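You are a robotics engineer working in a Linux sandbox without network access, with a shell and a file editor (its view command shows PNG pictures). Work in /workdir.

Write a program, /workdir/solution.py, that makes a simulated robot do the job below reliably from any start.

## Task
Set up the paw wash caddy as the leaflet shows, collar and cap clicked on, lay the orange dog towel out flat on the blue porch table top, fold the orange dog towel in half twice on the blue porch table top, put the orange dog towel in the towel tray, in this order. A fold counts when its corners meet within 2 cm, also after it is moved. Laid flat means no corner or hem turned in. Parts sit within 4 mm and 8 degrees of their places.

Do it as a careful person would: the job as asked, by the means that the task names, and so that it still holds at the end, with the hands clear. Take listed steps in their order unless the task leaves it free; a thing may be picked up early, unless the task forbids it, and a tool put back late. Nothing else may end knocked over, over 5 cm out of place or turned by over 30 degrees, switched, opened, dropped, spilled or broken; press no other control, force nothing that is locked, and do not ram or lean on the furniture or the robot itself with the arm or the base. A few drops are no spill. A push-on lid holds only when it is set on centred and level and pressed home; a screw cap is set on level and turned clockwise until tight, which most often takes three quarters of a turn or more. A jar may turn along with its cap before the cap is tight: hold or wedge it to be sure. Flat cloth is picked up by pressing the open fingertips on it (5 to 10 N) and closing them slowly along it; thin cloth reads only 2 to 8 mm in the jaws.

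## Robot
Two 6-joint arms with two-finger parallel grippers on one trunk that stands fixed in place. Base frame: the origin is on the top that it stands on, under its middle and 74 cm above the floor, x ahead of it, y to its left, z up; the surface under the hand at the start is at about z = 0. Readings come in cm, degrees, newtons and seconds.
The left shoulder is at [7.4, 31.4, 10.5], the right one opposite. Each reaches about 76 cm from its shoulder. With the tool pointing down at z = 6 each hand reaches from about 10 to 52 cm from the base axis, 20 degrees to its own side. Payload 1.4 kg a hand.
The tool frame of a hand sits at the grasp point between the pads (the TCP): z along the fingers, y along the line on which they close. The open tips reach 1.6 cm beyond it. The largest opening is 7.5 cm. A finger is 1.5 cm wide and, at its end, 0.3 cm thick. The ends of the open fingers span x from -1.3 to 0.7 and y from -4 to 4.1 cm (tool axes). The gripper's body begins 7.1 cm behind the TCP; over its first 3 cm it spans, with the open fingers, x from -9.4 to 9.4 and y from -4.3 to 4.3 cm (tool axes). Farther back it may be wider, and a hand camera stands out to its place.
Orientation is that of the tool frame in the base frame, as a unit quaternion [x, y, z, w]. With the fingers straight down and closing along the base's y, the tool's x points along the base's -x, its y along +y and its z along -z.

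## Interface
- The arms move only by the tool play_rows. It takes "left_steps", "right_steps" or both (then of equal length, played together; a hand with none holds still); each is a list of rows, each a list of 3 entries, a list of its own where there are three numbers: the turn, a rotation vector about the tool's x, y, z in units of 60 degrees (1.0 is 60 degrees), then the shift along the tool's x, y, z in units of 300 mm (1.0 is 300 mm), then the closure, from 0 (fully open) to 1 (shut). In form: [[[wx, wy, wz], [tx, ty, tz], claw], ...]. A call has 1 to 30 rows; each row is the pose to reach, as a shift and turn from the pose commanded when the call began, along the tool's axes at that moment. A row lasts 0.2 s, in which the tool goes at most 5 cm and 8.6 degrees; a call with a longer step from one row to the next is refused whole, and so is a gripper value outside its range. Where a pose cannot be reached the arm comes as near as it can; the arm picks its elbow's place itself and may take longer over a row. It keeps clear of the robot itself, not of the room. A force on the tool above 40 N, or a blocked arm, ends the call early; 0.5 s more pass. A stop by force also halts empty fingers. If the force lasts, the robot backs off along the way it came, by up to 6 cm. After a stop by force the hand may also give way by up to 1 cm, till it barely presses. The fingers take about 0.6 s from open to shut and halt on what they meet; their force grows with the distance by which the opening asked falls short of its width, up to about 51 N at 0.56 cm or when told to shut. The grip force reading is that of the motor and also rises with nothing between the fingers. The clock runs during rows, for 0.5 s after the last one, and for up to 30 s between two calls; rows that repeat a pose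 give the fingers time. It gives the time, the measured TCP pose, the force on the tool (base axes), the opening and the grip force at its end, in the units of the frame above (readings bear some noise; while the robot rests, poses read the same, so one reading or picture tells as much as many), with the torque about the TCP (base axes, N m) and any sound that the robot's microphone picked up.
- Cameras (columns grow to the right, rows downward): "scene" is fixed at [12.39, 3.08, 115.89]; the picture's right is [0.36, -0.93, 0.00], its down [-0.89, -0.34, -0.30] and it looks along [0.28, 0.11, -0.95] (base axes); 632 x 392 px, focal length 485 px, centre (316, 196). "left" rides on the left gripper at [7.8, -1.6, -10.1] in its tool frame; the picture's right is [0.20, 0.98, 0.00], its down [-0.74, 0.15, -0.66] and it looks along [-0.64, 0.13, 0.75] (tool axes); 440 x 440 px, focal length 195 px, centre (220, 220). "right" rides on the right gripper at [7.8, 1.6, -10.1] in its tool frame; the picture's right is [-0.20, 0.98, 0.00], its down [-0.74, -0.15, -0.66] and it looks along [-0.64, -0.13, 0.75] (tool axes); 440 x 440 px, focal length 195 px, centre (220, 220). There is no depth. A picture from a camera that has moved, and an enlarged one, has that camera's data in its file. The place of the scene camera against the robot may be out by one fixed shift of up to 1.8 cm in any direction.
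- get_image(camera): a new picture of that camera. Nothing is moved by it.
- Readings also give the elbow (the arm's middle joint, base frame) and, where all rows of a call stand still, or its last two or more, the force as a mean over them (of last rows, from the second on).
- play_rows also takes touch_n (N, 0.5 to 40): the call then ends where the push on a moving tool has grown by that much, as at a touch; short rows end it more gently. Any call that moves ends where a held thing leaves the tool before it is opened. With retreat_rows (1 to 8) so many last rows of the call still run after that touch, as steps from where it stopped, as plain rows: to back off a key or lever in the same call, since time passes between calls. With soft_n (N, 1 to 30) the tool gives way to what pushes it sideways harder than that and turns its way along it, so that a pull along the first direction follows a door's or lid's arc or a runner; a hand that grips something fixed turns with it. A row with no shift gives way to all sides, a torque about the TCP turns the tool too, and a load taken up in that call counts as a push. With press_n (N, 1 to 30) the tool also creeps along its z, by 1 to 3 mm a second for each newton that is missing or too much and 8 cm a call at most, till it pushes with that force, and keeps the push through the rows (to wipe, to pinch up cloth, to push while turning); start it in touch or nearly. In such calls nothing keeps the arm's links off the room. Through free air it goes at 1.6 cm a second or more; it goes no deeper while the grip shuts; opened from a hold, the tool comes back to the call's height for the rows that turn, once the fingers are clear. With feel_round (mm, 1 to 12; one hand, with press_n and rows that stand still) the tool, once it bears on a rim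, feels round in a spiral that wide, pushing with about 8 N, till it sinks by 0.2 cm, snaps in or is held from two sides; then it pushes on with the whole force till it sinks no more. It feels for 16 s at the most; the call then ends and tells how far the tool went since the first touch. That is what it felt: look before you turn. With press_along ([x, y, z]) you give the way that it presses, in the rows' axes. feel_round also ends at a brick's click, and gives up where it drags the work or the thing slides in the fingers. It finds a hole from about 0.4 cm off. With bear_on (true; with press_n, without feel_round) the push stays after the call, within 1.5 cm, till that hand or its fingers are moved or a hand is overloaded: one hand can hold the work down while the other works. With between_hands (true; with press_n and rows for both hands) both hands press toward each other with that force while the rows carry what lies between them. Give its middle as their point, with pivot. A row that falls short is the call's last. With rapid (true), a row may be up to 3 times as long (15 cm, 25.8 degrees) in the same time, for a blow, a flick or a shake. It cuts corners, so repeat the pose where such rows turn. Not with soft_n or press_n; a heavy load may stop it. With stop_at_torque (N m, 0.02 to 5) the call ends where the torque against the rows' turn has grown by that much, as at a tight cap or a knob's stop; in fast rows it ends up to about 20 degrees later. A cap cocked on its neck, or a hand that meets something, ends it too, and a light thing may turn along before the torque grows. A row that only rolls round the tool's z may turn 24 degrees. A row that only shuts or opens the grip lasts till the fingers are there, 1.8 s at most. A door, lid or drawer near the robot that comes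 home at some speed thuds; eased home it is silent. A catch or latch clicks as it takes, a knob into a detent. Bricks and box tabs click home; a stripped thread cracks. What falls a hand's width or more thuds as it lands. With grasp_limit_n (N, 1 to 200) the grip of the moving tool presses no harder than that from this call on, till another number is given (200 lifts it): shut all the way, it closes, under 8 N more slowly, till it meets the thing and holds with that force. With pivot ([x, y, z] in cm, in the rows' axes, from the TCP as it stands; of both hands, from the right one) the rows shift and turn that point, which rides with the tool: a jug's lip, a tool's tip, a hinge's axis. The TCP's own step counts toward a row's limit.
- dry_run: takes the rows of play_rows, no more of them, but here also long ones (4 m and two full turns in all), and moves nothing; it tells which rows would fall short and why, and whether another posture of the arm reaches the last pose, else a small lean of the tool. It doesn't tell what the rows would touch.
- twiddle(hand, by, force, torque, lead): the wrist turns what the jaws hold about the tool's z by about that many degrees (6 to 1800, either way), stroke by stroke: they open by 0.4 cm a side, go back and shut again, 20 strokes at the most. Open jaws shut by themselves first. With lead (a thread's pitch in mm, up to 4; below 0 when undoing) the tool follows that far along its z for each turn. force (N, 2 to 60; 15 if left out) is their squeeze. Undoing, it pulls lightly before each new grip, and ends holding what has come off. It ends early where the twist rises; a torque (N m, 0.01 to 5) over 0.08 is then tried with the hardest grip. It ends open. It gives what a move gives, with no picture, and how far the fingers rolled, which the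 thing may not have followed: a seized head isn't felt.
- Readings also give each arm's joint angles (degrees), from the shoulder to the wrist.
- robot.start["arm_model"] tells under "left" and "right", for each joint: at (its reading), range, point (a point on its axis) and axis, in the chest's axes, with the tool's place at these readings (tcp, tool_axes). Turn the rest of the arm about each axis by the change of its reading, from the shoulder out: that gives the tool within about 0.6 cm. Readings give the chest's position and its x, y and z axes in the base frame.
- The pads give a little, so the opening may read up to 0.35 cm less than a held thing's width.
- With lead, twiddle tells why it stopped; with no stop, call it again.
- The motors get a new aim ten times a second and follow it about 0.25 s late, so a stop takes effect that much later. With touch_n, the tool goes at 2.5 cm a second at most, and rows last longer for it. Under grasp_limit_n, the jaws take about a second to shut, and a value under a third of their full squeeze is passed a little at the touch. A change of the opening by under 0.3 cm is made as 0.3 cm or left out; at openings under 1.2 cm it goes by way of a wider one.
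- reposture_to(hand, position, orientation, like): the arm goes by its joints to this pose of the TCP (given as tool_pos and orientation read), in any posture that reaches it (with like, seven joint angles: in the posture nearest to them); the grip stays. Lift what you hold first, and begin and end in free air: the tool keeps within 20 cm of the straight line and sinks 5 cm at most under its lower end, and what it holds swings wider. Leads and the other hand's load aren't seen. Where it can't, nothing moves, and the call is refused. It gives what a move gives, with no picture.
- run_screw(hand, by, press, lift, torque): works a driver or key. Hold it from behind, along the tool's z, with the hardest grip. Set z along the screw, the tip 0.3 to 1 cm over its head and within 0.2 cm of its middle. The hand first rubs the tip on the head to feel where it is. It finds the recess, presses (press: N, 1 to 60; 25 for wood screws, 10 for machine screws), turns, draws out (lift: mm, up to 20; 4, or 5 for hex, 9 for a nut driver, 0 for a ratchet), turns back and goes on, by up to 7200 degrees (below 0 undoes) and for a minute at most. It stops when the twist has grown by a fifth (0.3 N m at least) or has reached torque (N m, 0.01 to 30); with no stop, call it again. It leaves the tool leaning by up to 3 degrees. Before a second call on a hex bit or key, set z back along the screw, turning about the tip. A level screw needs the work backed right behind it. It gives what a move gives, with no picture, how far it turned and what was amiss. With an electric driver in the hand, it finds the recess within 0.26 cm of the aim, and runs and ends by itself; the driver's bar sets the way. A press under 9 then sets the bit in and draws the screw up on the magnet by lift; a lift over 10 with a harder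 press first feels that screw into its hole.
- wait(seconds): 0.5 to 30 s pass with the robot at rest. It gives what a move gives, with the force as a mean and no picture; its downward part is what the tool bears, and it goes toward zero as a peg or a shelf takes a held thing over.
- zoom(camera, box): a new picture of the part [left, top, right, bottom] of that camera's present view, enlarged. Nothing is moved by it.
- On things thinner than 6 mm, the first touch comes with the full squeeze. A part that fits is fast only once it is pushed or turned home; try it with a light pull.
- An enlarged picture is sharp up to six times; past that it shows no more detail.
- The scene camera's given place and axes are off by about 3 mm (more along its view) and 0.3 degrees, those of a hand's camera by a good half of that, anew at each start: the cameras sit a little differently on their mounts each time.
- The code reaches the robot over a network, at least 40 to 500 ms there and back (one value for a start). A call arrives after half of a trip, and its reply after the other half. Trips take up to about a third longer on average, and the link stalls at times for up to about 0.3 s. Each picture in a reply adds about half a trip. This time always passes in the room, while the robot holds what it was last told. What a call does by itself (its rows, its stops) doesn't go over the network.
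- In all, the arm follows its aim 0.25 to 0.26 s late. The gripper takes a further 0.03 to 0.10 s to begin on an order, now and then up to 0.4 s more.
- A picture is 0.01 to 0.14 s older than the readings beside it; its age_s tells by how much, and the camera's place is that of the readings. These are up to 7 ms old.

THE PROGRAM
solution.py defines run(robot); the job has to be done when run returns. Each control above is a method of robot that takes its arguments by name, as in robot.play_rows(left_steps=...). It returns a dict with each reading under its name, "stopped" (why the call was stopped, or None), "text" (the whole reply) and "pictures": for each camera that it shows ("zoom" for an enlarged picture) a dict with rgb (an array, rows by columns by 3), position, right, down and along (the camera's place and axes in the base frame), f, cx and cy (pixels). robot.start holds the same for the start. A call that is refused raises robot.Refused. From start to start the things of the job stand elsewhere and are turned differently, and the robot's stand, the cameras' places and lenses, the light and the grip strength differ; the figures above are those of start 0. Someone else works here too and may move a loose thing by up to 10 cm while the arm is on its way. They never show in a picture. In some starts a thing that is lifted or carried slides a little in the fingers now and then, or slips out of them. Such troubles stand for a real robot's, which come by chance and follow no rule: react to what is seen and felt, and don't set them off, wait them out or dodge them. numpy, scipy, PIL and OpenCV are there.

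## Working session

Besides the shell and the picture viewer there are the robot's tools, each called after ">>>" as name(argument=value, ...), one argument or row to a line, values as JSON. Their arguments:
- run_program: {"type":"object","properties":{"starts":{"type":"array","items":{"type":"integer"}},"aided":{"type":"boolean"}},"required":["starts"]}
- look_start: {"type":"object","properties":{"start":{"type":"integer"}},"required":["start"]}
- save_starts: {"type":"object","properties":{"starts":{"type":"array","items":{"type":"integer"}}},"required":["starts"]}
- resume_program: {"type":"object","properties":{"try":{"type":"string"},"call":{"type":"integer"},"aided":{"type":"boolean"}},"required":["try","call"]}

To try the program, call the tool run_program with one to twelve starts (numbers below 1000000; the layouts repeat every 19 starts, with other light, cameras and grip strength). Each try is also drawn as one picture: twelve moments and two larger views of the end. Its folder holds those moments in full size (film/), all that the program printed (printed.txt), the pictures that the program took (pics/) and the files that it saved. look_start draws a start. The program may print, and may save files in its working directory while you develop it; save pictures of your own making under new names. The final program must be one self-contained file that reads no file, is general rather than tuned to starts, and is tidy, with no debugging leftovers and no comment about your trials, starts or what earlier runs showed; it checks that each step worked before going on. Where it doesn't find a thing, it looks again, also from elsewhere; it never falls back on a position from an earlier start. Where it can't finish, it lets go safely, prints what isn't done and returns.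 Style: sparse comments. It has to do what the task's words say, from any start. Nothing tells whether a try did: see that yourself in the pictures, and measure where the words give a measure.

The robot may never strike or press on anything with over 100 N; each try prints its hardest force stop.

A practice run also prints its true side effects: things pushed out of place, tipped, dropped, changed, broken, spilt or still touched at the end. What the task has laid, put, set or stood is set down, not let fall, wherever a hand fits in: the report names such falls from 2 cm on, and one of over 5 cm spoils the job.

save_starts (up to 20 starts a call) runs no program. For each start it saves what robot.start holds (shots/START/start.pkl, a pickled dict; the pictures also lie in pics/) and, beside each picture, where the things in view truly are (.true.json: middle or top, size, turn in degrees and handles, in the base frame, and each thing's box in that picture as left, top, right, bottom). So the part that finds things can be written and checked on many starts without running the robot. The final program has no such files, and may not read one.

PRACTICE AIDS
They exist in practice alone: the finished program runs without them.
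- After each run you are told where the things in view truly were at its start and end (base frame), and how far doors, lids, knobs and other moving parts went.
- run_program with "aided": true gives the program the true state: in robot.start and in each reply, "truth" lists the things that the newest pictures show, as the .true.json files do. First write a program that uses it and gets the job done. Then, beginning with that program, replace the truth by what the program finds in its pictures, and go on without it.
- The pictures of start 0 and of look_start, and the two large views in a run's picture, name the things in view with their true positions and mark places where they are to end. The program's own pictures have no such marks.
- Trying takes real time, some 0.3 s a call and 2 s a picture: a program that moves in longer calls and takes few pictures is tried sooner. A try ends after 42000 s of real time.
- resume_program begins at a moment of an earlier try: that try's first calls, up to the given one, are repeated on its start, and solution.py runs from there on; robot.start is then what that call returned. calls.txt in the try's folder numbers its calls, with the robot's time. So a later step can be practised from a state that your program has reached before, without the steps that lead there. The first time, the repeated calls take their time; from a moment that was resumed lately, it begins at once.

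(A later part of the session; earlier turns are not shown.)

```bash
cd /workdir && wc src/*.py && cat src/r_fold.py
```

```text
   142    518   3938 src/a_geom.py
   264   1590  12265 src/b_arm.py
    59    395   2376 src/c_edges.py
   167   1111   7566 src/d_caddy.py
   166    711   6345 src/dbg.py
   132   1113   7666 src/e_parts.py
   163   1262   8642 src/f_find.py
   153   1182   8727 src/g_towel.py
   287   1783  14961 src/m_job.py
   516   3151  26940 src/n_fit.py
   220   1508  11844 src/p_cloth.py
   177   1329   9965 src/q_spread.py
   262   2068  14931 src/r_fold.py
    29     95    965 src/s_run.py
  2737  17816 137131 total
# How far from the hem and from the side the cloth is pinned, the slant to the hem, the opening, the hand's tilt,
# the push, and the least that the cloth reads in the jaws.
Scoop = collections.namedtuple('Scoop', 'depth inset slant span tilt force least')
SCOOPS = {1: Scoop(2.85, 3.4, 0, 4.1, 8, 12, 0.2), 2: Scoop(3.3, 4.6, 0, 4.5, 8, 6, 0.33), 4: Scoop(5.7, 0, 33, 6.85, 13, 10, 0.66)}
# The free fingertip's way, as distance beyond the hem and added tilt: it rises as it meets the hem, which then climbs it.
STROKES = {1: [(0.75, 1), (0.3, 1), (-0.05, -6), (-0.05, -14), (-0.4, -22), (-0.75, -24), (-1.1, -22), (-9, -16), (-9, -8)],
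           2: [(0.7, 2), (0.15, 4), (-0.4, 6), (-0.9, 8), (-1.4, 10), (-1.95, 12), (-2.5, 14), (-9, 16), (-9, 16)],
           4: [(0.7, 2), (0.15, 3), (-0.25, -4), (-0.6, -11), (-1.0, -16), (-1.5, -16), (-2.1, -10), (-2.7, -3), (-3.5, 1), (-9, 2), (-9, 4)]}
# The second fold shifts the layers against each other; the first one allows for half of that.
SHIFT, SKEW = (1.0, 0.6), (0.15, 1.0)
HAUL, DOWN = (6, 11.5), [(11.5, 11.8), (7, 8.8), (4, 5.8), (2, 3.8), (0, 1.1)]
BACK, END_Y, TRAY_TILT, TRAIL = 30, 2, 17, 28
TAUT, STUB = 0.2, 1.5
OVER = (0.5, 0.9)
# The second fold's way, as distance from the far end and height: up over the strip, then down.
RISE, FALL = [(33, 7.9), (26, 14.4), (18, 17.4), (12, 14.9)], [(7, 11.2), (3, 7.2), (1, 4.4)]
INTO_TRAY = [(18, 22), (16, 19), (10.5, 15.5), (5, 10), (1.5, 5.5), (0, 2.6)]
# By the number of layers: how far a hem may lie within the outline, and how far beyond the corner aimed at.
LEDGE, BEYOND = {2: 3.5, 4: 7.0}, {2: 3.0, 4: 3.5}
TRAY_AREA = grid((20, 56), (-48, -24), 6, 2.0)


class Folder(Spreader):
    """Folds the flat towel, near hem onto far hem and left end onto right end, and puts it away."""

    def sight_corner(self, arm, guess, a, b, layers, slack=2.5):
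        """The corner whose hems run along about a and b, as a camera has it, or None."""
        size = vec(-8 - slack, 8 + slack)
        sheet = Sheet(guess[0] + size, guess[1] + size)
        sheet.red = ((sheet.X - guess) @ a > 0) & ((sheet.X - guess) @ b > 0)
        e = self.cloth_view(arm, guess + 2 * (a + b), 4 + slack)
        rim = sheet.add(e, layers).rim[sheet.sure]
        rim = rim[np.linalg.norm(rim - guess, axis=1) < slack]
        seen = sheet.corner(rim[np.argmin(rim @ (a + b))], a, b) if len(rim) else None
        dbg('corner', arm and arm.side, guess[:2], None if seen is None else (seen - guess)[:2], 'tip', arm and self.tip(arm))  #DBG
        dbg_corner(e.view, sheet, seen, 0.3 * layers, arm)  #DBG
        return seen

    def refine(self, arm, guess, *how):
        seen = self.sight_corner(arm, guess, *how)
        return guess if seen is None else seen

    def take_hem(self, corners, inward, along, layers):
        """Scoops up a hem beside its corners. Gives how the hands are turned, and each hold as its distances from the hems."""
        depth, inset, slant, span, tilt, force, least = SCOOPS[layers]
        ways = {arm: inward * np.cos(np.radians(slant)) + along[arm] * np.sin(np.radians(slant)) for arm in corners}
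        turns = {}
        for arm, c in corners.items():
            options = self.stances(arm, c + inset * along[arm] + (depth - span / 2) * ways[arm], -ways[arm], tilt, 0 if slant else 20)
            if not options:
                raise Failed(f'the {arm.side} hand cannot reach the hem')
            turns[arm] = options[0][1]

        def grasps():
            return {arm: (c + depth * ways[arm] + inset * along[arm], turns[arm], -ways[arm]) for arm, c in corners.items()}

        self.hover(grasps(), span)
        self.poise(grasps(), span, 2.5 if layers == 1 else 7)
        for arm, c in corners.items():
            for camera in (arm, None):
                corners[arm] = self.sight_corner(camera, c, inward, along[arm], layers)
                if corners[arm] is not None:
                    break
            else:
                raise Failed('the corner of the towel is not where it was')
        self.poise(grasps(), span, 1.5 + layers * LAYER)
        pressed = {arm: p - corners[arm] for arm, p in self.pin(grasps(), span, force, 0.3 * layers).items()}
        dbg('holds', *[np.array([inward, along[arm]]) @ p for arm, p in pressed.items()])  #DBG
        strokes = {arm: np.array([(span, 0)] + [(np.clip(p @ ways[arm] + d, 0, span), more) for d, more in STROKES[layers]])
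                   for arm, p in pressed.items()}
        self.sweep(grasps(), strokes, 0.3 * layers)
        if min(arm.opening for arm in corners) < least:
            self.let_go({arm: -way for arm, way in ways.items()}, span)
            raise Failed('the fingers missed the hem')
        self.snap('shut', corners)  #DBG
        dbg_state(self, 'shut', False)  #DBG
        return turns, {arm: (p @ inward, p @ along[arm]) for arm, p in pressed.items()}

    def drop_hem(self, arms, way, layers):
        """Lets a held hem fall that way; the fingers leave the cloth before the hand moves aside."""
        span, turns = min(OPEN, SCOOPS[layers].span + 0.6), {arm: arm.pose()[:3, :3] for arm in arms}
        self.snap('down', arms)  #DBG
        dbg_state(self, 'down', False)  #DBG
        self.play({arm: [arm.aim] * 2 for arm in arms}, {arm: 1 - (0.8 + 0.4 * layers) / OPEN for arm in arms})
        dbg('release tilt', *[np.degrees(np.arcsin(-R[:, 2] @ way)) for R in turns.values()])  #DBG
        if min(-R[:, 2] @ way for R in turns.values()) > 0.55:
            self.lead_through({arm: [self.tip(arm) + d * way + z * UP for d, z in ((1.5, 0.3), (span, 1.0))] for arm in arms}, turns, 1.0)
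        else:
            self.glide({arm: [self.leaning(arm, self.tip(arm) + d * way + z * UP, turns[arm]) for d, z in ((0.3, 0.7), (span / 2, 1.5))]
                        for arm in arms}, 0.8, span * vec(0.5, 0.7, 0.85, 1))
        self.lead_through({arm: [self.tip(arm) + z * UP for z in (3, 8)] for arm in arms}, turns, 2.0)

    def place_tips(self, goals, turns, speed=1.0):
        """Brings the tips to these points and makes up for what they fall short."""
        aims = dict(goals)
        for attempt in range(2):
            self.lead_through({arm: [p] for arm, p in aims.items()}, turns, speed)
            off = {arm: goals[arm] - self.tip(arm) for arm in goals}
            dbg('placed', *off.values())  #DBG
            if max(np.linalg.norm(d[:2]) for d in off.values()) < 0.3:
                break
            aims = {arm: aims[arm] + 0.6 * np.clip(off[arm], -1, 1) for arm in goals}

    @staticmethod
    def axes(C):
        """The ways from the near side to the far one, and from the right end to the left one."""
        v = unit(C[0] + C[1] - C[2] - C[3])
        return np.cross(v, UP), v

    def fold_across(self, C):
        """Lifts the near hem till the far one has slid within easy reach, and lays it on that. Gives the corners aimed at."""
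        left, right = self.arms
        u, v = self.axes(C)
        along = {arm: -arm.out * v for arm in self.arms}
        turns, holds = self.take_hem({left: C[0], right: C[3]}, u, along, 1)
        half = (np.linalg.norm(C[0] - C[3]) - holds[left][1] - holds[right][1]) / 2 + TAUT
        middle = (self.tip(left) + self.tip(right)) / 2 * [1, 1, 0]
        anchor = self.home - HAUL[0] * ALONG
        self.lead_through({arm: [c + arm.out * half * v for c in (middle + 3 * UP, anchor + HAUL[1] * UP)] for arm in self.arms}, turns, 2.0)
        far = {arm: anchor + 19 * u + arm.out * LONG / 2 * v for arm in self.arms}

        def look(slack):
            for arm in self.arms:
                far[arm] = self.refine(arm, far[arm], -u, along[arm], 1, slack)

        def route(steps):
            return {arm: [far[arm] + (SKEW[arm is right] - STUB - d) * u + holds[arm][1] * along[arm]
                          + (h + SKEW[arm is right] * d / 24) * UP - SHIFT[arm is right] * (1 - d / 24) * v for d, h in steps]
                    for arm in self.arms}

        look(6.0)
        self.lead_through(route(DOWN[:2]), turns, 1.5)
        look(2.5)
        turns = {arm: about(v, SCOOPS[1].tilt + 10) @ turns[arm] for arm in self.arms}
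        self.lead_through(route(DOWN[2:-1]), turns, 1.5)
        look(1.5)
        self.snap('mid', self.arms)  #DBG
        self.place_tips({arm: p[0] for arm, p in route(DOWN[-1:]).items()}, turns)
        self.drop_hem(self.arms, u, 1)
        return far[left], far[right]

    def fold_along(self, C):
        """Draws the strip to the left till the left hand reaches its right end, and lays the left end on that.
        Gives the corner aimed at."""
        arm = self.left
        u, v = self.axes(C)
        turns, holds = self.take_hem({arm: C[1]}, -v, {arm: -u}, 2)
        a, b = holds[arm]
        start, slide = self.tip(arm) * [1, 1, 0], max(2.5, END_Y - C[2, 1])
        inward = min(0.0, self.outline('caddy')[:, 0].min() - 4.5 - C[1, 0]) * ALONG
        self.lead_through({arm: [start + 2 * v + 2 * UP, start + slide * v + inward + 3 * UP]}, turns, 2.0)
        guess = C[2] + slide * v
        end = self.sight_corner(None, guess, v, -u, 2, 6) if self.in_plain_view(guess + grid((-6, 2), (-2, 6), 2)) else None
        if end is None:
            self.look_down_on(self.right, guess)
            end = self.sight_corner(self.right, guess, v, -u, 2, 6)
            self.park([self.right], TOWEL_AREA)
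        if end is None:
            raise Failed('the end of the towel is not where it was')
        dbg_state(self, 'drag', False)  #DBG
        line = (self.tip(arm) - end + b * u) * [1, 1, 0]
        dbg('a', a, 'a_eff', LONG - np.linalg.norm(line), 'b', b, arm.opening)  #DBG
        turns = {arm: about(UP, heading(line) - heading(v)) @ turns[arm]}
        u, v = np.cross(unit(line), UP), unit(line)

        def route(steps):
            return {arm: [end + (a + d - OVER[1]) * v - (b + OVER[0]) * u + h * UP for d, h in steps]}

        self.lead_through(route(RISE), turns, 2.0)
        end = self.refine(arm, end, v, -u, 2)
        turns = {arm: about(u, SCOOPS[2].tilt + BACK) @ turns[arm]}
        self.lead_through(route(RISE[-1:] + FALL[:2]), turns, 1.5)
        end = self.refine(arm, end, v, -u, 2, 1.5)
        self.lead_through(route(FALL[2:]), turns, 1.5)
        self.place_tips({arm: route([(0, 1.9)])[arm][0]}, turns)
        self.drop_hem([arm], -v, 2)
        return [end]

    def stow(self, C):
        """Takes the folded towel by its four corners, turns it a quarter and lays it down into the tray."""
        arm = self.right
        if self.moved('tray'):
            self.fence_tray()
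        u, v = self.axes(C)
        turns, holds = self.take_hem({arm: C[2]}, v, {arm: -u}, 4)
        (a, b), p, R = holds[arm], self.tip(arm) * [1, 1, 0], turns[arm]
        tray = self.place('tray')
        swing = wrap(heading(tray[:3, 0] * np.sign(tray[0, 0])) - heading(v))
        S, trail, way = about(UP, swing), about(UP, TRAIL) @ v, about(UP, SCOOPS[4].slant) @ v
        goal = tray[:3, 3] * [1, 1, 0] + S @ ((a - LONG / 4) * v + (SHORT / 4 - b) * u)
        here, there = p + 8 * trail + 25 * UP, goal + INTO_TRAY[0][0] * S @ trail + 25 * UP
        self.lead_through({arm: [p + 5 * UP, p + 2 * trail + 13 * UP, here]}, turns, 1.5)
        dbg_state(self, 'hang', False); dbg('opening', arm.opening)  #DBG
        self.carry({arm: [self.leaning(arm, here + t * (there - here), about(UP, t * swing) @ R) for t in (0.25, 0.5, 0.75, 1)]}, 2.0)
        self.lead_through({arm: [goal + d * S @ trail + h * UP for d, h in INTO_TRAY]},
                          {arm: S @ about(square_to(way), TRAY_TILT) @ R}, 1.2)
        dbg('opening', arm.opening)  #DBG
        self.drop_hem([arm], -S @ way, 4)

    def is_stowed(self):
        sheet = self.see_towel(4, TRAY_AREA)
        inside = np.abs(apply(inv(self.place('tray')), sheet.rim)[:, :2]) < Tray.half
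        dbg('stowed?', inside.all(1).mean(), sheet.area, sheet.box()[:, :2].round(1).tolist())  #DBG
        return inside.all(1).mean() > 0.9 and sheet.area < 1.3 * LONG * SHORT / 4

    def is_true(self, sheet, aims, layers, leeway):
        """Tells if a fold came out true: no hem lies far within the outline, and none far beyond the corners aimed at."""
        if not sheet.is_folded(LONG * 2 / layers, SHORT / 2):
            return False
        beyond = max(np.linalg.norm(sheet.corners() - p, axis=1).min() for p in aims)
        dbg('true?', layers, *[min(sheet.corners() - p, key=np.linalg.norm)[:2] for p in aims], 'beyond', round(beyond, 2), 'ledge', round(sheet.ledge(), 2))  #DBG
        return beyond < BEYOND[layers] + leeway and sheet.ledge() < LEDGE[layers] + leeway

    def step(self, move, sheet, layers):
        """Makes a move on the folded towel, again if that was missed and the towel still lies as it did."""
        ledge = sheet.ledge()
        for attempt in range(4):
            try:
                return move(sheet.corners())
            except Failed as why:
                print('Folding the towel goes on after this:', why)
                dbg('FAILED', why)  #DBG
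            sheet = self.see_towel(layers)
            dbg_state(self, 'again')  #DBG
            if not sheet.is_folded(LONG * 2 / layers, SHORT / 2) or sheet.ledge() > max(ledge + 0.3, LEDGE[layers]):
                break
        raise Failed('the fold has come undone')

    def fold_and_stow(self, sheet, leeway):
        aims = self.fold_across(sheet.corners())
        sheet = self.see_towel(2)
        dbg_state(self, 'half'); dbg_keep(self, 'half')  #DBG
        if not self.is_true(sheet, aims, 2, leeway):
            raise Failed('the corners of the first fold do not meet')
        self.done.append(STEPS[2])
        aims = self.step(self.fold_along, sheet, 2)
        sheet = self.see_towel(4)
        dbg_state(self, 'quarter'); dbg_keep(self, 'quarter'); dbg_stack(self, 'quarter')  #DBG
        if not self.is_true(sheet, aims, 4, leeway):
            raise Failed('the corners of the second fold do not meet')
        self.done.append(STEPS[3])
        self.step(self.stow, sheet, 4)
        stowed = self.is_stowed()
        dbg_state(self, 'tray'); dbg_stack(self, 'tray')  #DBG
        if not stowed:
            raise Failed('the towel does not lie folded in the tray')
        self.done.append(STEPS[4])

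    def put_towel_away(self):
        """Takes the towel through its steps; where one has not worked, it is laid flat again."""
        self.choose_place()
        for attempt in range(10):
            del self.done[1:]
            sheet = self.spread()
            self.done.append(STEPS[1])
            dbg_state(self, 'flat'); dbg_keep(self, 'flat')  #DBG
            try:
                return self.fold_and_stow(sheet, 0.15 * max(0, attempt - 3))
            except Failed as why:
                print('Folding the towel begins again after this:', why)
                dbg('FAILED', why)  #DBG
        raise Failed('the towel did not stay folded')
```

```bash
cd /workdir && cat src/p_cloth.py && cat src/s_run.py
```

```text
SPAN = 4.0
TOWEL_AREA = grid((20, 56), (-26, 22), 6, 2.0)


def middle_of(grasp, z, opening):
    """The middle between the fingertips. grasp: (point, turn, way); one tip is over that point, the other lies that way."""
    p, R, way = grasp
    jaw = R[:, 1] * np.sign(R[:, 1] @ way) * opening
    return vec(p[0], p[1], max(z, -jaw[2])) + jaw / 2


class Draper(Fitter):
    """Moves that handle cloth."""
    dice = np.random.default_rng(0)

    def tip(self, arm):
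        T = arm.pose()
        return T[:3, 3] - tip_pose(np.zeros(3), T[:3, :3])[:3, 3]

    def stances(self, arm, p, across, tilt, slack=20):
        """Turns of the hand for a pinch at p whose jaws close along `across`, best first: (rating, R)."""
        out = []
        for off in range(-slack, slack + 1, 10):
            for yaw in heading(across) + off + vec(90, -90):
                for pitch in (0, 8, -8, 16, -16, 24, 32, 38) if abs(wrap(yaw - arm.bearing(p))) < 115 else ():
                    R = about(np.cross(UP, toward(heading(across) + off)), tilt) @ hand_pose(p, yaw, pitch)[:3, :3]
                    q = arm.ik(tip_pose(p * [1, 1, 0], R), margin=8)
                    high = None if q is None else arm.ik(tip_pose(vec(p[0], p[1], 4), R), q, margin=4)
                    if high is not None:
                        room = self.clear(arm, [q], 4.0, ['towel'])
                        out.append((min(room, 1.5) - 3 * max(0, 0.5 - room) - 0.02 * abs(off) - 0.008 * abs(pitch)
                                    - 0.002 * abs(q[5]), R))
        return sorted(out, key=lambda o: -o[0])

    @staticmethod
    def finger_pose(grasp, z, opening):
        return tip_pose(middle_of(grasp, z, opening), grasp[1])

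    def hover(self, grasps, span):
        for arm, (p, R, way) in grasps.items():
            self.travel(arm, arm.ik(self.leaning(arm, vec(p[0], p[1], 9) + way * span / 2, R)), 1 - span / OPEN)

    def poise(self, grasps, span, z):
        self.lead_through({arm: [middle_of(grasp, z, span)] for arm, grasp in grasps.items()},
                          {arm: grasp[1] for arm, grasp in grasps.items()}, 2.0)

    def pin(self, grasps, span, force, top):
        """Presses one fingertip of each hand on the cloth. Gives the points pressed."""
        self.glide({arm: [self.finger_pose(grasp, top - 0.1, span)] for arm, grasp in grasps.items()}, 0.7)
        push = {arm: arm.strain(arm.q, self.tip(arm), -force * UP) for arm in grasps}
        self.play({arm: [arm.aim + t * push[arm] for t in (0.3, 0.6, 1)] for arm in grasps})
        if max(self.tip(arm)[2] for arm in grasps) > 2.1:
            self.play({arm: [arm.q + t * (arm.aim - arm.q) for t in (0.6, 0.3, 0)] for arm in grasps})
            raise Failed('something hard lies under the cloth')
        return {arm: self.tip(arm) - R[:, 1] * np.sign(R[:, 1] @ way) * span / 2 for arm, (_, R, way) in grasps.items()}

    def sweep(self, grasps, strokes, top):
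        """Sweeps the free fingertips up to the pressing ones. strokes: rows of opening and of tilt added to the hand's."""
        rows, done = {}, 1
        for arm, (p, R, way) in grasps.items():
            for share in (1, 0.85, 0.7, 0.5, 0):
                q = [arm.ik(self.finger_pose((p, about(square_to(way), share * tilt) @ R, way), top, max(width, 0.5)), arm.q, -3)
                     for width, tilt in strokes[arm]]
                if all(x is not None for x in q):
                    break
            else:
                raise Failed(f'the {arm.side} hand cannot reach the towel')
            dbg('share', share)  #DBG
            rows[arm] = [arm.aim + x - q[0] for x in q + 2 * q[-1:]]
        for lead_in in (0, 3, 3):
            todo = {arm: [*np.linspace(arm.aim, rows[arm][done], lead_in + 2)[1:-1], *rows[arm][done:]] for arm in grasps}
            widths = {arm: np.r_[[strokes[arm][done, 0]] * lead_in, strokes[arm][done:, 0]] for arm in grasps}
            if 'left the tool' not in (self.play(todo, {arm: 1 - widths[arm] / OPEN for arm in grasps})['stopped'] or ''):
                break
            done = max(1, min(np.sum(strokes[arm][:, 0] > arm.opening) for arm in grasps))
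        dbg('shut', *[np.r_[self.tip(a) - grasps[a][0], a.opening, _STATE['reply'][a.side + '_gripper_force']] for a in grasps])  #DBG
        self.play({arm: [arm.q + t * (arm.aim - arm.q) for t in (0.5, 0, 0)] for arm in grasps}, {arm: 1 for arm in grasps})
        dbg('grip', *[a.opening for a in grasps])  #DBG

    def pinch(self, grasps):
        """Picks up a pleat of flat cloth; a hand that misses tries again a little farther in."""
        todo = grasps
        for force, dip in ((8, 8), (13, 4), (13, 12)):
            self.poise(todo, SPAN, 2.5)
            pressed = self.pin(todo, SPAN, force, 0.3)
            dbg('pressed', *[np.r_[pressed[a] - todo[a][0], a.force[2]] for a in todo])  #DBG
            self.sweep(todo, {arm: np.linspace((SPAN, 0), (0, dip), 9) for arm in todo}, 0.3)
            todo = {arm: (p - 0.7 * way, R, way) for arm, (p, R, way) in todo.items() if arm.opening < 0.22}
            if not todo:
                return
            self.let_go({arm: grasp[2] for arm, grasp in todo.items()}, SPAN, (2.5,))
        self.let_go({arm: grasp[2] for arm, grasp in grasps.items()})
        raise Failed('the fingers missed the towel')

    def snap(self, name, arms):  #DBG
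        for arm in arms:  #DBG
            dbg_img(name + '_' + arm.side, self.look(arm, self.tip(arm), 4.5).rgb)  #DBG

    @staticmethod
    def has_cloth(arm):
        return arm.claw > 0.95 and arm.opening > 0.1

    def carry(self, routes, speed=2.5):
        """Moves the hands through their lists of poses, also on after a layer has slid out of a pinch."""
        first = next(iter(routes))
        holding = [arm for arm in routes if self.has_cloth(arm)]
        for attempt in range(3):
            P = np.array([T[:3, 3] for T in [first.pose()] + routes[first]])
            stopped = self.glide(routes, speed)['stopped']
            if not all(self.has_cloth(arm) for arm in holding):
                raise Failed('the towel slipped out of the fingers')
            if not stopped:
                return
            if 'left the tool' not in stopped:
                break
            far = np.linalg.norm(P - first.pose()[:3, 3], axis=1)
            leg = np.argmin(far[:-1] + far[1:] - np.linalg.norm(np.diff(P, axis=0), axis=1))
            routes = {arm: poses[leg:] for arm, poses in routes.items()}
        raise Failed(f'a hand was stopped: {stopped}')

    def glide(self, routes, speed, openings=None):
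        """Moves the hands together through their lists of poses. openings: of the jaws, row by row."""
        for arm in routes:
            if not arm.synced:
                self.sync(arm)
        paths, last = {arm: [] for arm in routes}, {arm: arm.q for arm in routes}
        for goals in zip(*routes.values()):
            legs = {arm: (arm.pose(last[arm]), T) for arm, T in zip(routes, goals)}
            n = int(max(max(far / speed, angle / 5) for far, angle in (gap(*leg) for leg in legs.values()))) + 1
            for arm, leg in legs.items():
                for t in np.arange(1, n + 1) / n:
                    last[arm] = self.line(arm, [blend(*leg, t)], 99, last[arm])[-1]
                    paths[arm].append(last[arm])
        aims = {arm: [arm.aim] + self.lead(arm, path) for arm, path in paths.items()}
        rows = {arm: [] for arm in routes}
        for k in range(1, len(aims[arm])):
            n = int(max(max(far / 4.8, angle / 8) for far, angle in
                        (gap(arm.chain(q[k - 1])[0], arm.chain(q[k])[0]) for arm, q in aims.items()))) + 1
            for arm, q in aims.items():
                rows[arm] += [q[k - 1] + (q[k] - q[k - 1]) * t / n for t in range(1, n + 1)]
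        if openings is None:
            return self.play(rows)
        return self.play({arm: r + r[-1:] * (len(openings) - len(r)) for arm, r in rows.items()},
                         {arm: 1 - openings / OPEN for arm in rows})

    def lead_through(self, routes, turns, speed=2.5):
        """routes: {arm: points for the tips}; turns: {arm: how the hand is turned, if it can be}."""
        self.carry({arm: [self.leaning(arm, p, turns[arm]) for p in points] for arm, points in routes.items()}, speed)

    def let_go(self, ways, span=SPAN, heights=(3, 9)):
        """Opens each hand by moving only the finger that lies its way from the other, and lifts it."""
        aside = {arm: [self.leaning(arm, self.tip(arm) + way * span / 2, arm.pose()[:3, :3])] for arm, way in ways.items()}
        self.glide(aside, span / 7.9, span * vec(0, 0.3, 0.55, 0.8, 1))
        self.lead_through({arm: [self.tip(arm) + z * UP for z in heights] for arm in ways},
                          {arm: arm.pose()[:3, :3] for arm in ways}, 2.0)

    def withdraw(self, arm):
        """Opens a hand where it is and lifts it."""
        if not arm.synced:
            self.sync(arm)
        if arm.opening < SPAN - 1:
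            self.grip(arm, SPAN)
        if self.tip(arm)[2] < 7:
            self.follow(arm, [self.upward(arm, arm.q, arm.pose()[2, 3] + z) for z in (3, 6, 9)], 2.0)

    def free_hands(self):
        """Lays down what the hands still hold, well within the table, and lifts them."""
        holding = [arm for arm in self.arms if self.has_cloth(arm)]
        for arm in self.arms:
            if arm not in holding:
                self.withdraw(arm)
                if holding:
                    self.park([arm], TOWEL_AREA)
        if not holding:
            return
        x = self.home[0] + (22 if np.mean([self.tip(arm)[0] for arm in holding]) < self.home[0] + 15 else 7)
        paths = {}
        for arm in holding:
            if not arm.synced:
                self.sync(arm)
            goal = vec(x, arm.out * np.clip(arm.out * self.tip(arm)[1], 13 if holding[1:] else 9, 14), 0)
            R = hand_pose(goal, arm.bearing(goal), 15)[:3, :3]
            paths[arm] = self.split(arm, [arm.ik(self.leaning(arm, goal + z * UP, R)) for z in (8, 1.5)], 2.0)
        self.play(paths)
        for arm in holding:
            self.withdraw(arm)

    def cloth_view(self, arm=None, at=None, pad=0.0):
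        """Evidence in which whatever may hide the towel counts as unknown."""
        e = self.evidence(arm, at, pad)
        for name in self.marks if arm is None else ():
            top = self.outline(name)
            cv2.fillConvexPoly(e.free, cv2.convexHull(e.view.project(np.vstack([top, top * [1, 1, 0]])).astype(np.int32)), 0)
        e.free = np.maximum(e.free, cv2.dilate(e.maps['red'] * e.maps['lit'], np.ones((3, 3))) > 0.9)
        e.free[[0, -1]], e.free[:, [0, -1]] = 0, 0
        for name in self.filled:
            e.explain(PARTS[name], self.places[name])
        return e

    def see_towel(self, layers=1, area=TOWEL_AREA):
        """The towel's outline, from the scene camera and, where that can't see it, from the hands."""
        self.free_hands()
        self.park(self.arms, area)
        e = self.cloth_view(None, area, 3)
        sheet = Sheet((10, 66), (-56, 56)).add(e, layers)
        if not sheet.sure.all() or sheet.area < 100:
            sheet.add(self.cloth_view(), layers)
        for arm in self.arms:
            for looks in range(3):
                doubt = sheet.rim[~sheet.plain & (arm.out * sheet.rim[:, 1] > 0)]
                if looks == 2 or len(doubt) <= 10 and sheet.area >= 100:
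                    break
                self.look_down_on(arm, doubt.mean(0) if sheet.area >= 100 else vec(34, (22 - 16 * looks) * arm.out, 0))
                sheet.add(self.cloth_view(arm), layers)
            if looks:
                self.park([arm], area)
        dbg_sheet(self, sheet, e)  #DBG
        if sheet.area < 100:
            raise Failed('the towel was not found')
        return sheet
STEPS = ['setting up the caddy', 'laying the towel flat', 'the first fold', 'the second fold', 'putting the towel in the tray']


def give_up(worker):
    """Sets down whatever the hands still hold and lifts them clear."""
    try:
        if worker.holds():
            worker.set_down()
        worker.hold(None, None)
        worker.free_hands()
    except Failed as why:
        print('The hands could not be cleared:', why)


def run(robot):
    worker = Folder(robot)
    try:
        worker.ready_left()
        worker.assemble()
        worker.done.append(STEPS[0])
        worker.ready_right()
        dbg_keep(worker, 'both')  #DBG
        worker.put_towel_away()
        print('Done:', ', '.join(worker.done))
    except Exception as why:
        print('Stopped:', why)
        import traceback; dbg('STOPPED', traceback.format_exc())  #DBG
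        print('Not done:', ', '.join(step for step in STEPS if step not in worker.done))
        give_up(worker)
```

```bash
cd /workdir && cat src/q_spread.py
```

```text
ALONG, ACROSS = vec(1, 0, 0), vec(0, 1, 0)
HANG = 30.0
THICK = 0.58
TILT = -1.5


class Spreader(Draper):
    """Lays the towel out flat: again and again it is lifted by two corners, pulled taut and laid down."""

    def choose_place(self):
        """The middle of the flat towel's near hem: by the table's edge, between the caddy and the tray."""
        self.park(self.arms, TOWEL_AREA)
        X = grid((8, 34), (-10, 24), 0.25).reshape(137, -1, 3)
        eye = self.overlook(self.left, X[::8, 40])
        e = self.evidence(eye)
        uv = e.view.project(X)
        t = sample(tints(e.view.rgb), uv) - self.tables[eye.side if eye else 'scene']
        votes = sample(e.free, uv) * np.sign(t[..., 1] - t[..., 0] + 0.2)
        self.edge = X[0, np.argmin(np.cumsum(votes.sum(0))), 0]
        between = (self.outline('caddy')[:, 1].min() + self.outline('tray')[:, 1].max()) / 2
        self.home = vec(np.clip(self.edge + 2.5, 20.5, 26), between, 0)
        dbg('edge', self.edge, self.home)  #DBG
        self.posts['towel'] = (37, 0, 32, 5.5)

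    def lay_route(self, outward, margin, half):
        """Where the middle between the hands passes: first where the towel is pulled taut, then aslant down to the top."""
        if outward:
            start, end = (vec(x, self.home[1], 0) for x in (max(21.0, self.home[0] - 1), max(51.5, self.home[0] + 29)))
        else:
            start, end = self.home + 31 * ALONG, self.home + margin * ALONG + max(0.0, half + 4 - LONG / 2) * ACROSS
        steps = (0.33 * outward, HANG - outward), (0, 27.5), (0.16, 22.5), (0.53, 11), (0.83, 3), (1, 0.9)
        return [start + t * (end - start) + z * UP for t, z in steps]

    def apart(self, poses):
        """The least distance between the two arms with the hands at these poses."""
        postures = {arm: arm.ik(T, margin=0) for arm, T in poses.items()}
        (a, r), (b, s) = (join(self.hand(arm, q, SPAN), arm.links(q)) for arm, q in postures.items())
        return (np.linalg.norm(a[:, None] - b, axis=2) - r[:, None] - s).min()

    def can_lay(self, arm, R, outward):
        """Tells if the hand, turned by R, gets along the route and keeps clear of things at its end."""
        route = [c + arm.out * 18.5 * ACROSS for c in self.lay_route(outward, 3, 18.5)]
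        if any(abs(wrap(heading(-R[:, 0]) - arm.bearing(p))) > 100 for p in route):
            return False
        try:
            path = [arm.ik(self.leaning(arm, p, R)) for p in route[:2] + route[-2:]]
        except Failed:
            return False
        return self.clear(arm, path, 2.0, ['towel']) > 0.3

    def hanging(self, stops, turns):
        """Poses for both hands. stops: (middle, half the distance of the hands, how far their line is still to turn)."""
        return {arm: [self.leaning(arm, c + arm.out * h * toward(90 - a), about(UP, -a) @ turns[arm]) for c, h, a in stops]
                for arm in self.arms}

    def lift_route(self, tips, outward):
        """The stops from these two points of the towel up to where it is pulled taut."""
        middle, line = tips.mean(0), tips[0] - tips[1]
        half, swing = np.hypot(*line[:2]) / 2, 90 - heading(line)
        top = self.lay_route(outward, 0, half)[0]
        away = max(0.0, 27 - tips[:, 0].min()) * ALONG
        lifted = middle + away + (HANG - 6) * UP
        return ([(c, half, swing) for c in (middle + 4 * UP, middle + 0.7 * away + 14 * UP, lifted)]
                + [(lifted + t * (top - lifted), half, (1 - t) * swing) for t in (0.33, 0.67, 1)])

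    def plan_lift(self, sheet, ends, whim):
        """Pinches at these two corners from which the towel can be laid, or None."""
        ends = sorted(ends, key=lambda p: -p[1])
        far, v = np.linalg.norm(ends[0] - ends[1]), unit(ends[0] - ends[1])
        outward = (sheet.middle - ends[0]) @ square_to(v) > 4 and far < LONG + 2
        grasps, turns = {}, {}
        for arm, tip in zip(self.arms, ends):
            options = []
            for off in sorted((0, 20, -20, 45, -45, 70, -70), key=lambda a: abs(a) + 100 * whim * self.dice.normal()):
                way = toward(heading(arm.out * v) + off)
                p = sheet.pinch_spot(tip, way, SPAN, self.edge + 2)
                for rating, R in [] if p is None else self.stances(arm, p + SPAN / 2 * way, way, TILT, 0)[:4]:
                    level = hand_pose(p, heading(-R[:, 0]) + 90 - heading(v), 0)[:3, :3]
                    if self.can_lay(arm, level, outward):
                        options.append((rating - 0.012 * abs(off) - 0.3 * np.linalg.norm(p + SPAN / 2 * way - tip), (p, R, way), level))
                        break
                if options and max(o[0] for o in options) > 0.2 - 2 * whim:
                    break
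            if not options or max(o[0] for o in options) < -2.5:
                return None
            _, grasps[arm], turns[arm] = max(options, key=lambda o: o[0])
        stops = self.lift_route(np.array([p for p, _, _ in grasps.values()]), outward)
        try:
            poses = self.hanging(stops + [(self.lay_route(outward, 5, 0)[-1], stops[0][1] + 1, 0)], turns)
        except Failed:
            return None
        if min(self.apart(dict(zip(poses, pair))) for pair in zip(*poses.values())) < 4.5:
            return None
        return grasps, turns, outward

    def hang_and_lay(self, grasps, turns, outward, margin):
        """Gives how thick the cloth was in each hand."""
        left, right = self.arms
        self.hover(grasps, SPAN)
        self.pinch(grasps)
        thickness = {arm: arm.opening for arm in self.arms}
        stops = self.lift_route(np.array([self.tip(left), self.tip(right)]), outward)
        top, half, swing = stops[-1][0], stops[0][1], stops[0][2]
        self.carry(self.hanging(stops, turns), 3.5)
        while half < 22:
            asked = half + 1.8
            self.carry(self.hanging([(top, asked, 0)], turns), 1.0)
            half = (self.tip(left) - self.tip(right))[1] / 2
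            dbg('stretch', round(asked, 1), round(half, 1), left.force[1], right.force[1], left.opening, right.opening)  #DBG
            if half < asked - 0.8:
                break
        half = min(half - 0.5, 19) if outward else half - 0.5
        self.carry(self.hanging([(c, half, 0) for c in self.lay_route(outward, margin, half)[1:]], turns), 2.8)
        self.let_go({arm: about(UP, swing) @ grasps[arm][2] for arm in self.arms})
        return thickness

    def lies_ready(self, sheet):
        if not sheet.is_flat():
            return False
        near = sheet.corners()[[0, 3]] - self.home - np.outer([1, -1], LONG / 2 * ACROSS)
        return -2 < near[:, 0].min() and near[:, 0].max() < 10 and np.ptp(near[:, 0]) < 4 and np.abs(near[:, 1]).max() < 2.8

    def fetch(self, sheet, whim):
        """Lifts the towel by one corner and draws it out where both hands reach it."""
        options = []
        spots = [tip + t * (sheet.middle - tip) for tip, _, _ in sheet.tips() for t in (0, 0.35)]
        for tip, arm, way in itertools.product(spots, self.arms, map(toward, range(0, 360, 45))):
            p = sheet.pinch_spot(tip, way, SPAN, self.edge + 2)
            for rating, R in [] if p is None else self.stances(arm, p + SPAN / 2 * way, way, TILT, 0)[:1]:
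                if rating > -2.5:
                    options.append((rating + 0.05 * np.linalg.norm(p - sheet.middle) - 0.3 * np.linalg.norm(p - tip)
                                    + whim * self.dice.normal(), arm, (p, R, way)))
        if not options:
            raise Failed('the towel is out of reach')
        _, arm, grasp = max(options, key=lambda o: o[0])
        self.hover({arm: grasp}, SPAN)
        self.pinch({arm: grasp})
        top = self.home + 26 * ALONG - 4 * arm.out * ACROSS + HANG * UP
        away = max(0.0, 27 - grasp[0][0]) * ALONG
        self.lead_through({arm: [grasp[0] + t * away + z * UP for t, z in ((0, 4), (0.7, 14), (1, HANG - 6))]}, {arm: grasp[1]}, 3.0)
        self.lead_through({arm: [top]}, {arm: hand_pose(top, arm.bearing(top), 0)[:3, :3]}, 3.0)
        self.free_hands()

    def next_lift(self, sheet, shunned, whim):
        """Lifts the towel by the best two corners in reach. shunned: spots that did no good, each with its weight."""
        def blame(p):
            return sum(weight for spot, weight in shunned if np.linalg.norm(spot - p) < 6.5)

        again = np.interp(sheet.area / LONG / SHORT, [0.65, 0.8], [3, 0.5])
        pairs = [(rating + whim * self.dice.normal() - blame(p) - blame(q) - again * (blame(p) * blame(q) > 0),
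                  sorted((p, q), key=lambda c: -c[1])) for rating, p, q in sheet.pairs()]
        for rating, ends in sorted(pairs, key=lambda o: -o[0])[:10]:
            plan = self.plan_lift(sheet, ends, min(0.5, max(map(blame, ends))))
            dbg('pair', round(rating, 1), *ends, np.linalg.norm(ends[0] - ends[1]), plan and ('outward' if plan[2] else 'toward'))  #DBG
            if plan:
                owed = [blame(p) for p in ends]
                shunned += [(p, 0.3) for p in ends]
                thickness = self.hang_and_lay(*plan, 3 if rating > 4 and sheet.area > LONG * SHORT / 2 else 5)
                shunned[:] = [(self.tip(arm) * [1, 1, 0] + arm.out * ACROSS, 0.7 * old + (0.6 if thickness[arm] > THICK else 0.15))
                              for arm, old in zip(self.arms, owed)]
                return
        shunned.clear()
        self.fetch(sheet, whim)

    def spread(self):
        shunned = []
        for attempt in range(50):
            try:
                sheet = self.see_towel()
                if self.lies_ready(sheet):
                    return sheet
                dbg_keep(self, 'spread')  #DBG
                self.next_lift(sheet, shunned, np.clip(0.08 * (attempt - 4), 0, 0.7))
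            except Failed as why:
                print('Spreading the towel goes on after this:', why)
                dbg('FAILED', why)  #DBG
        raise Failed('the towel does not lie flat')
```

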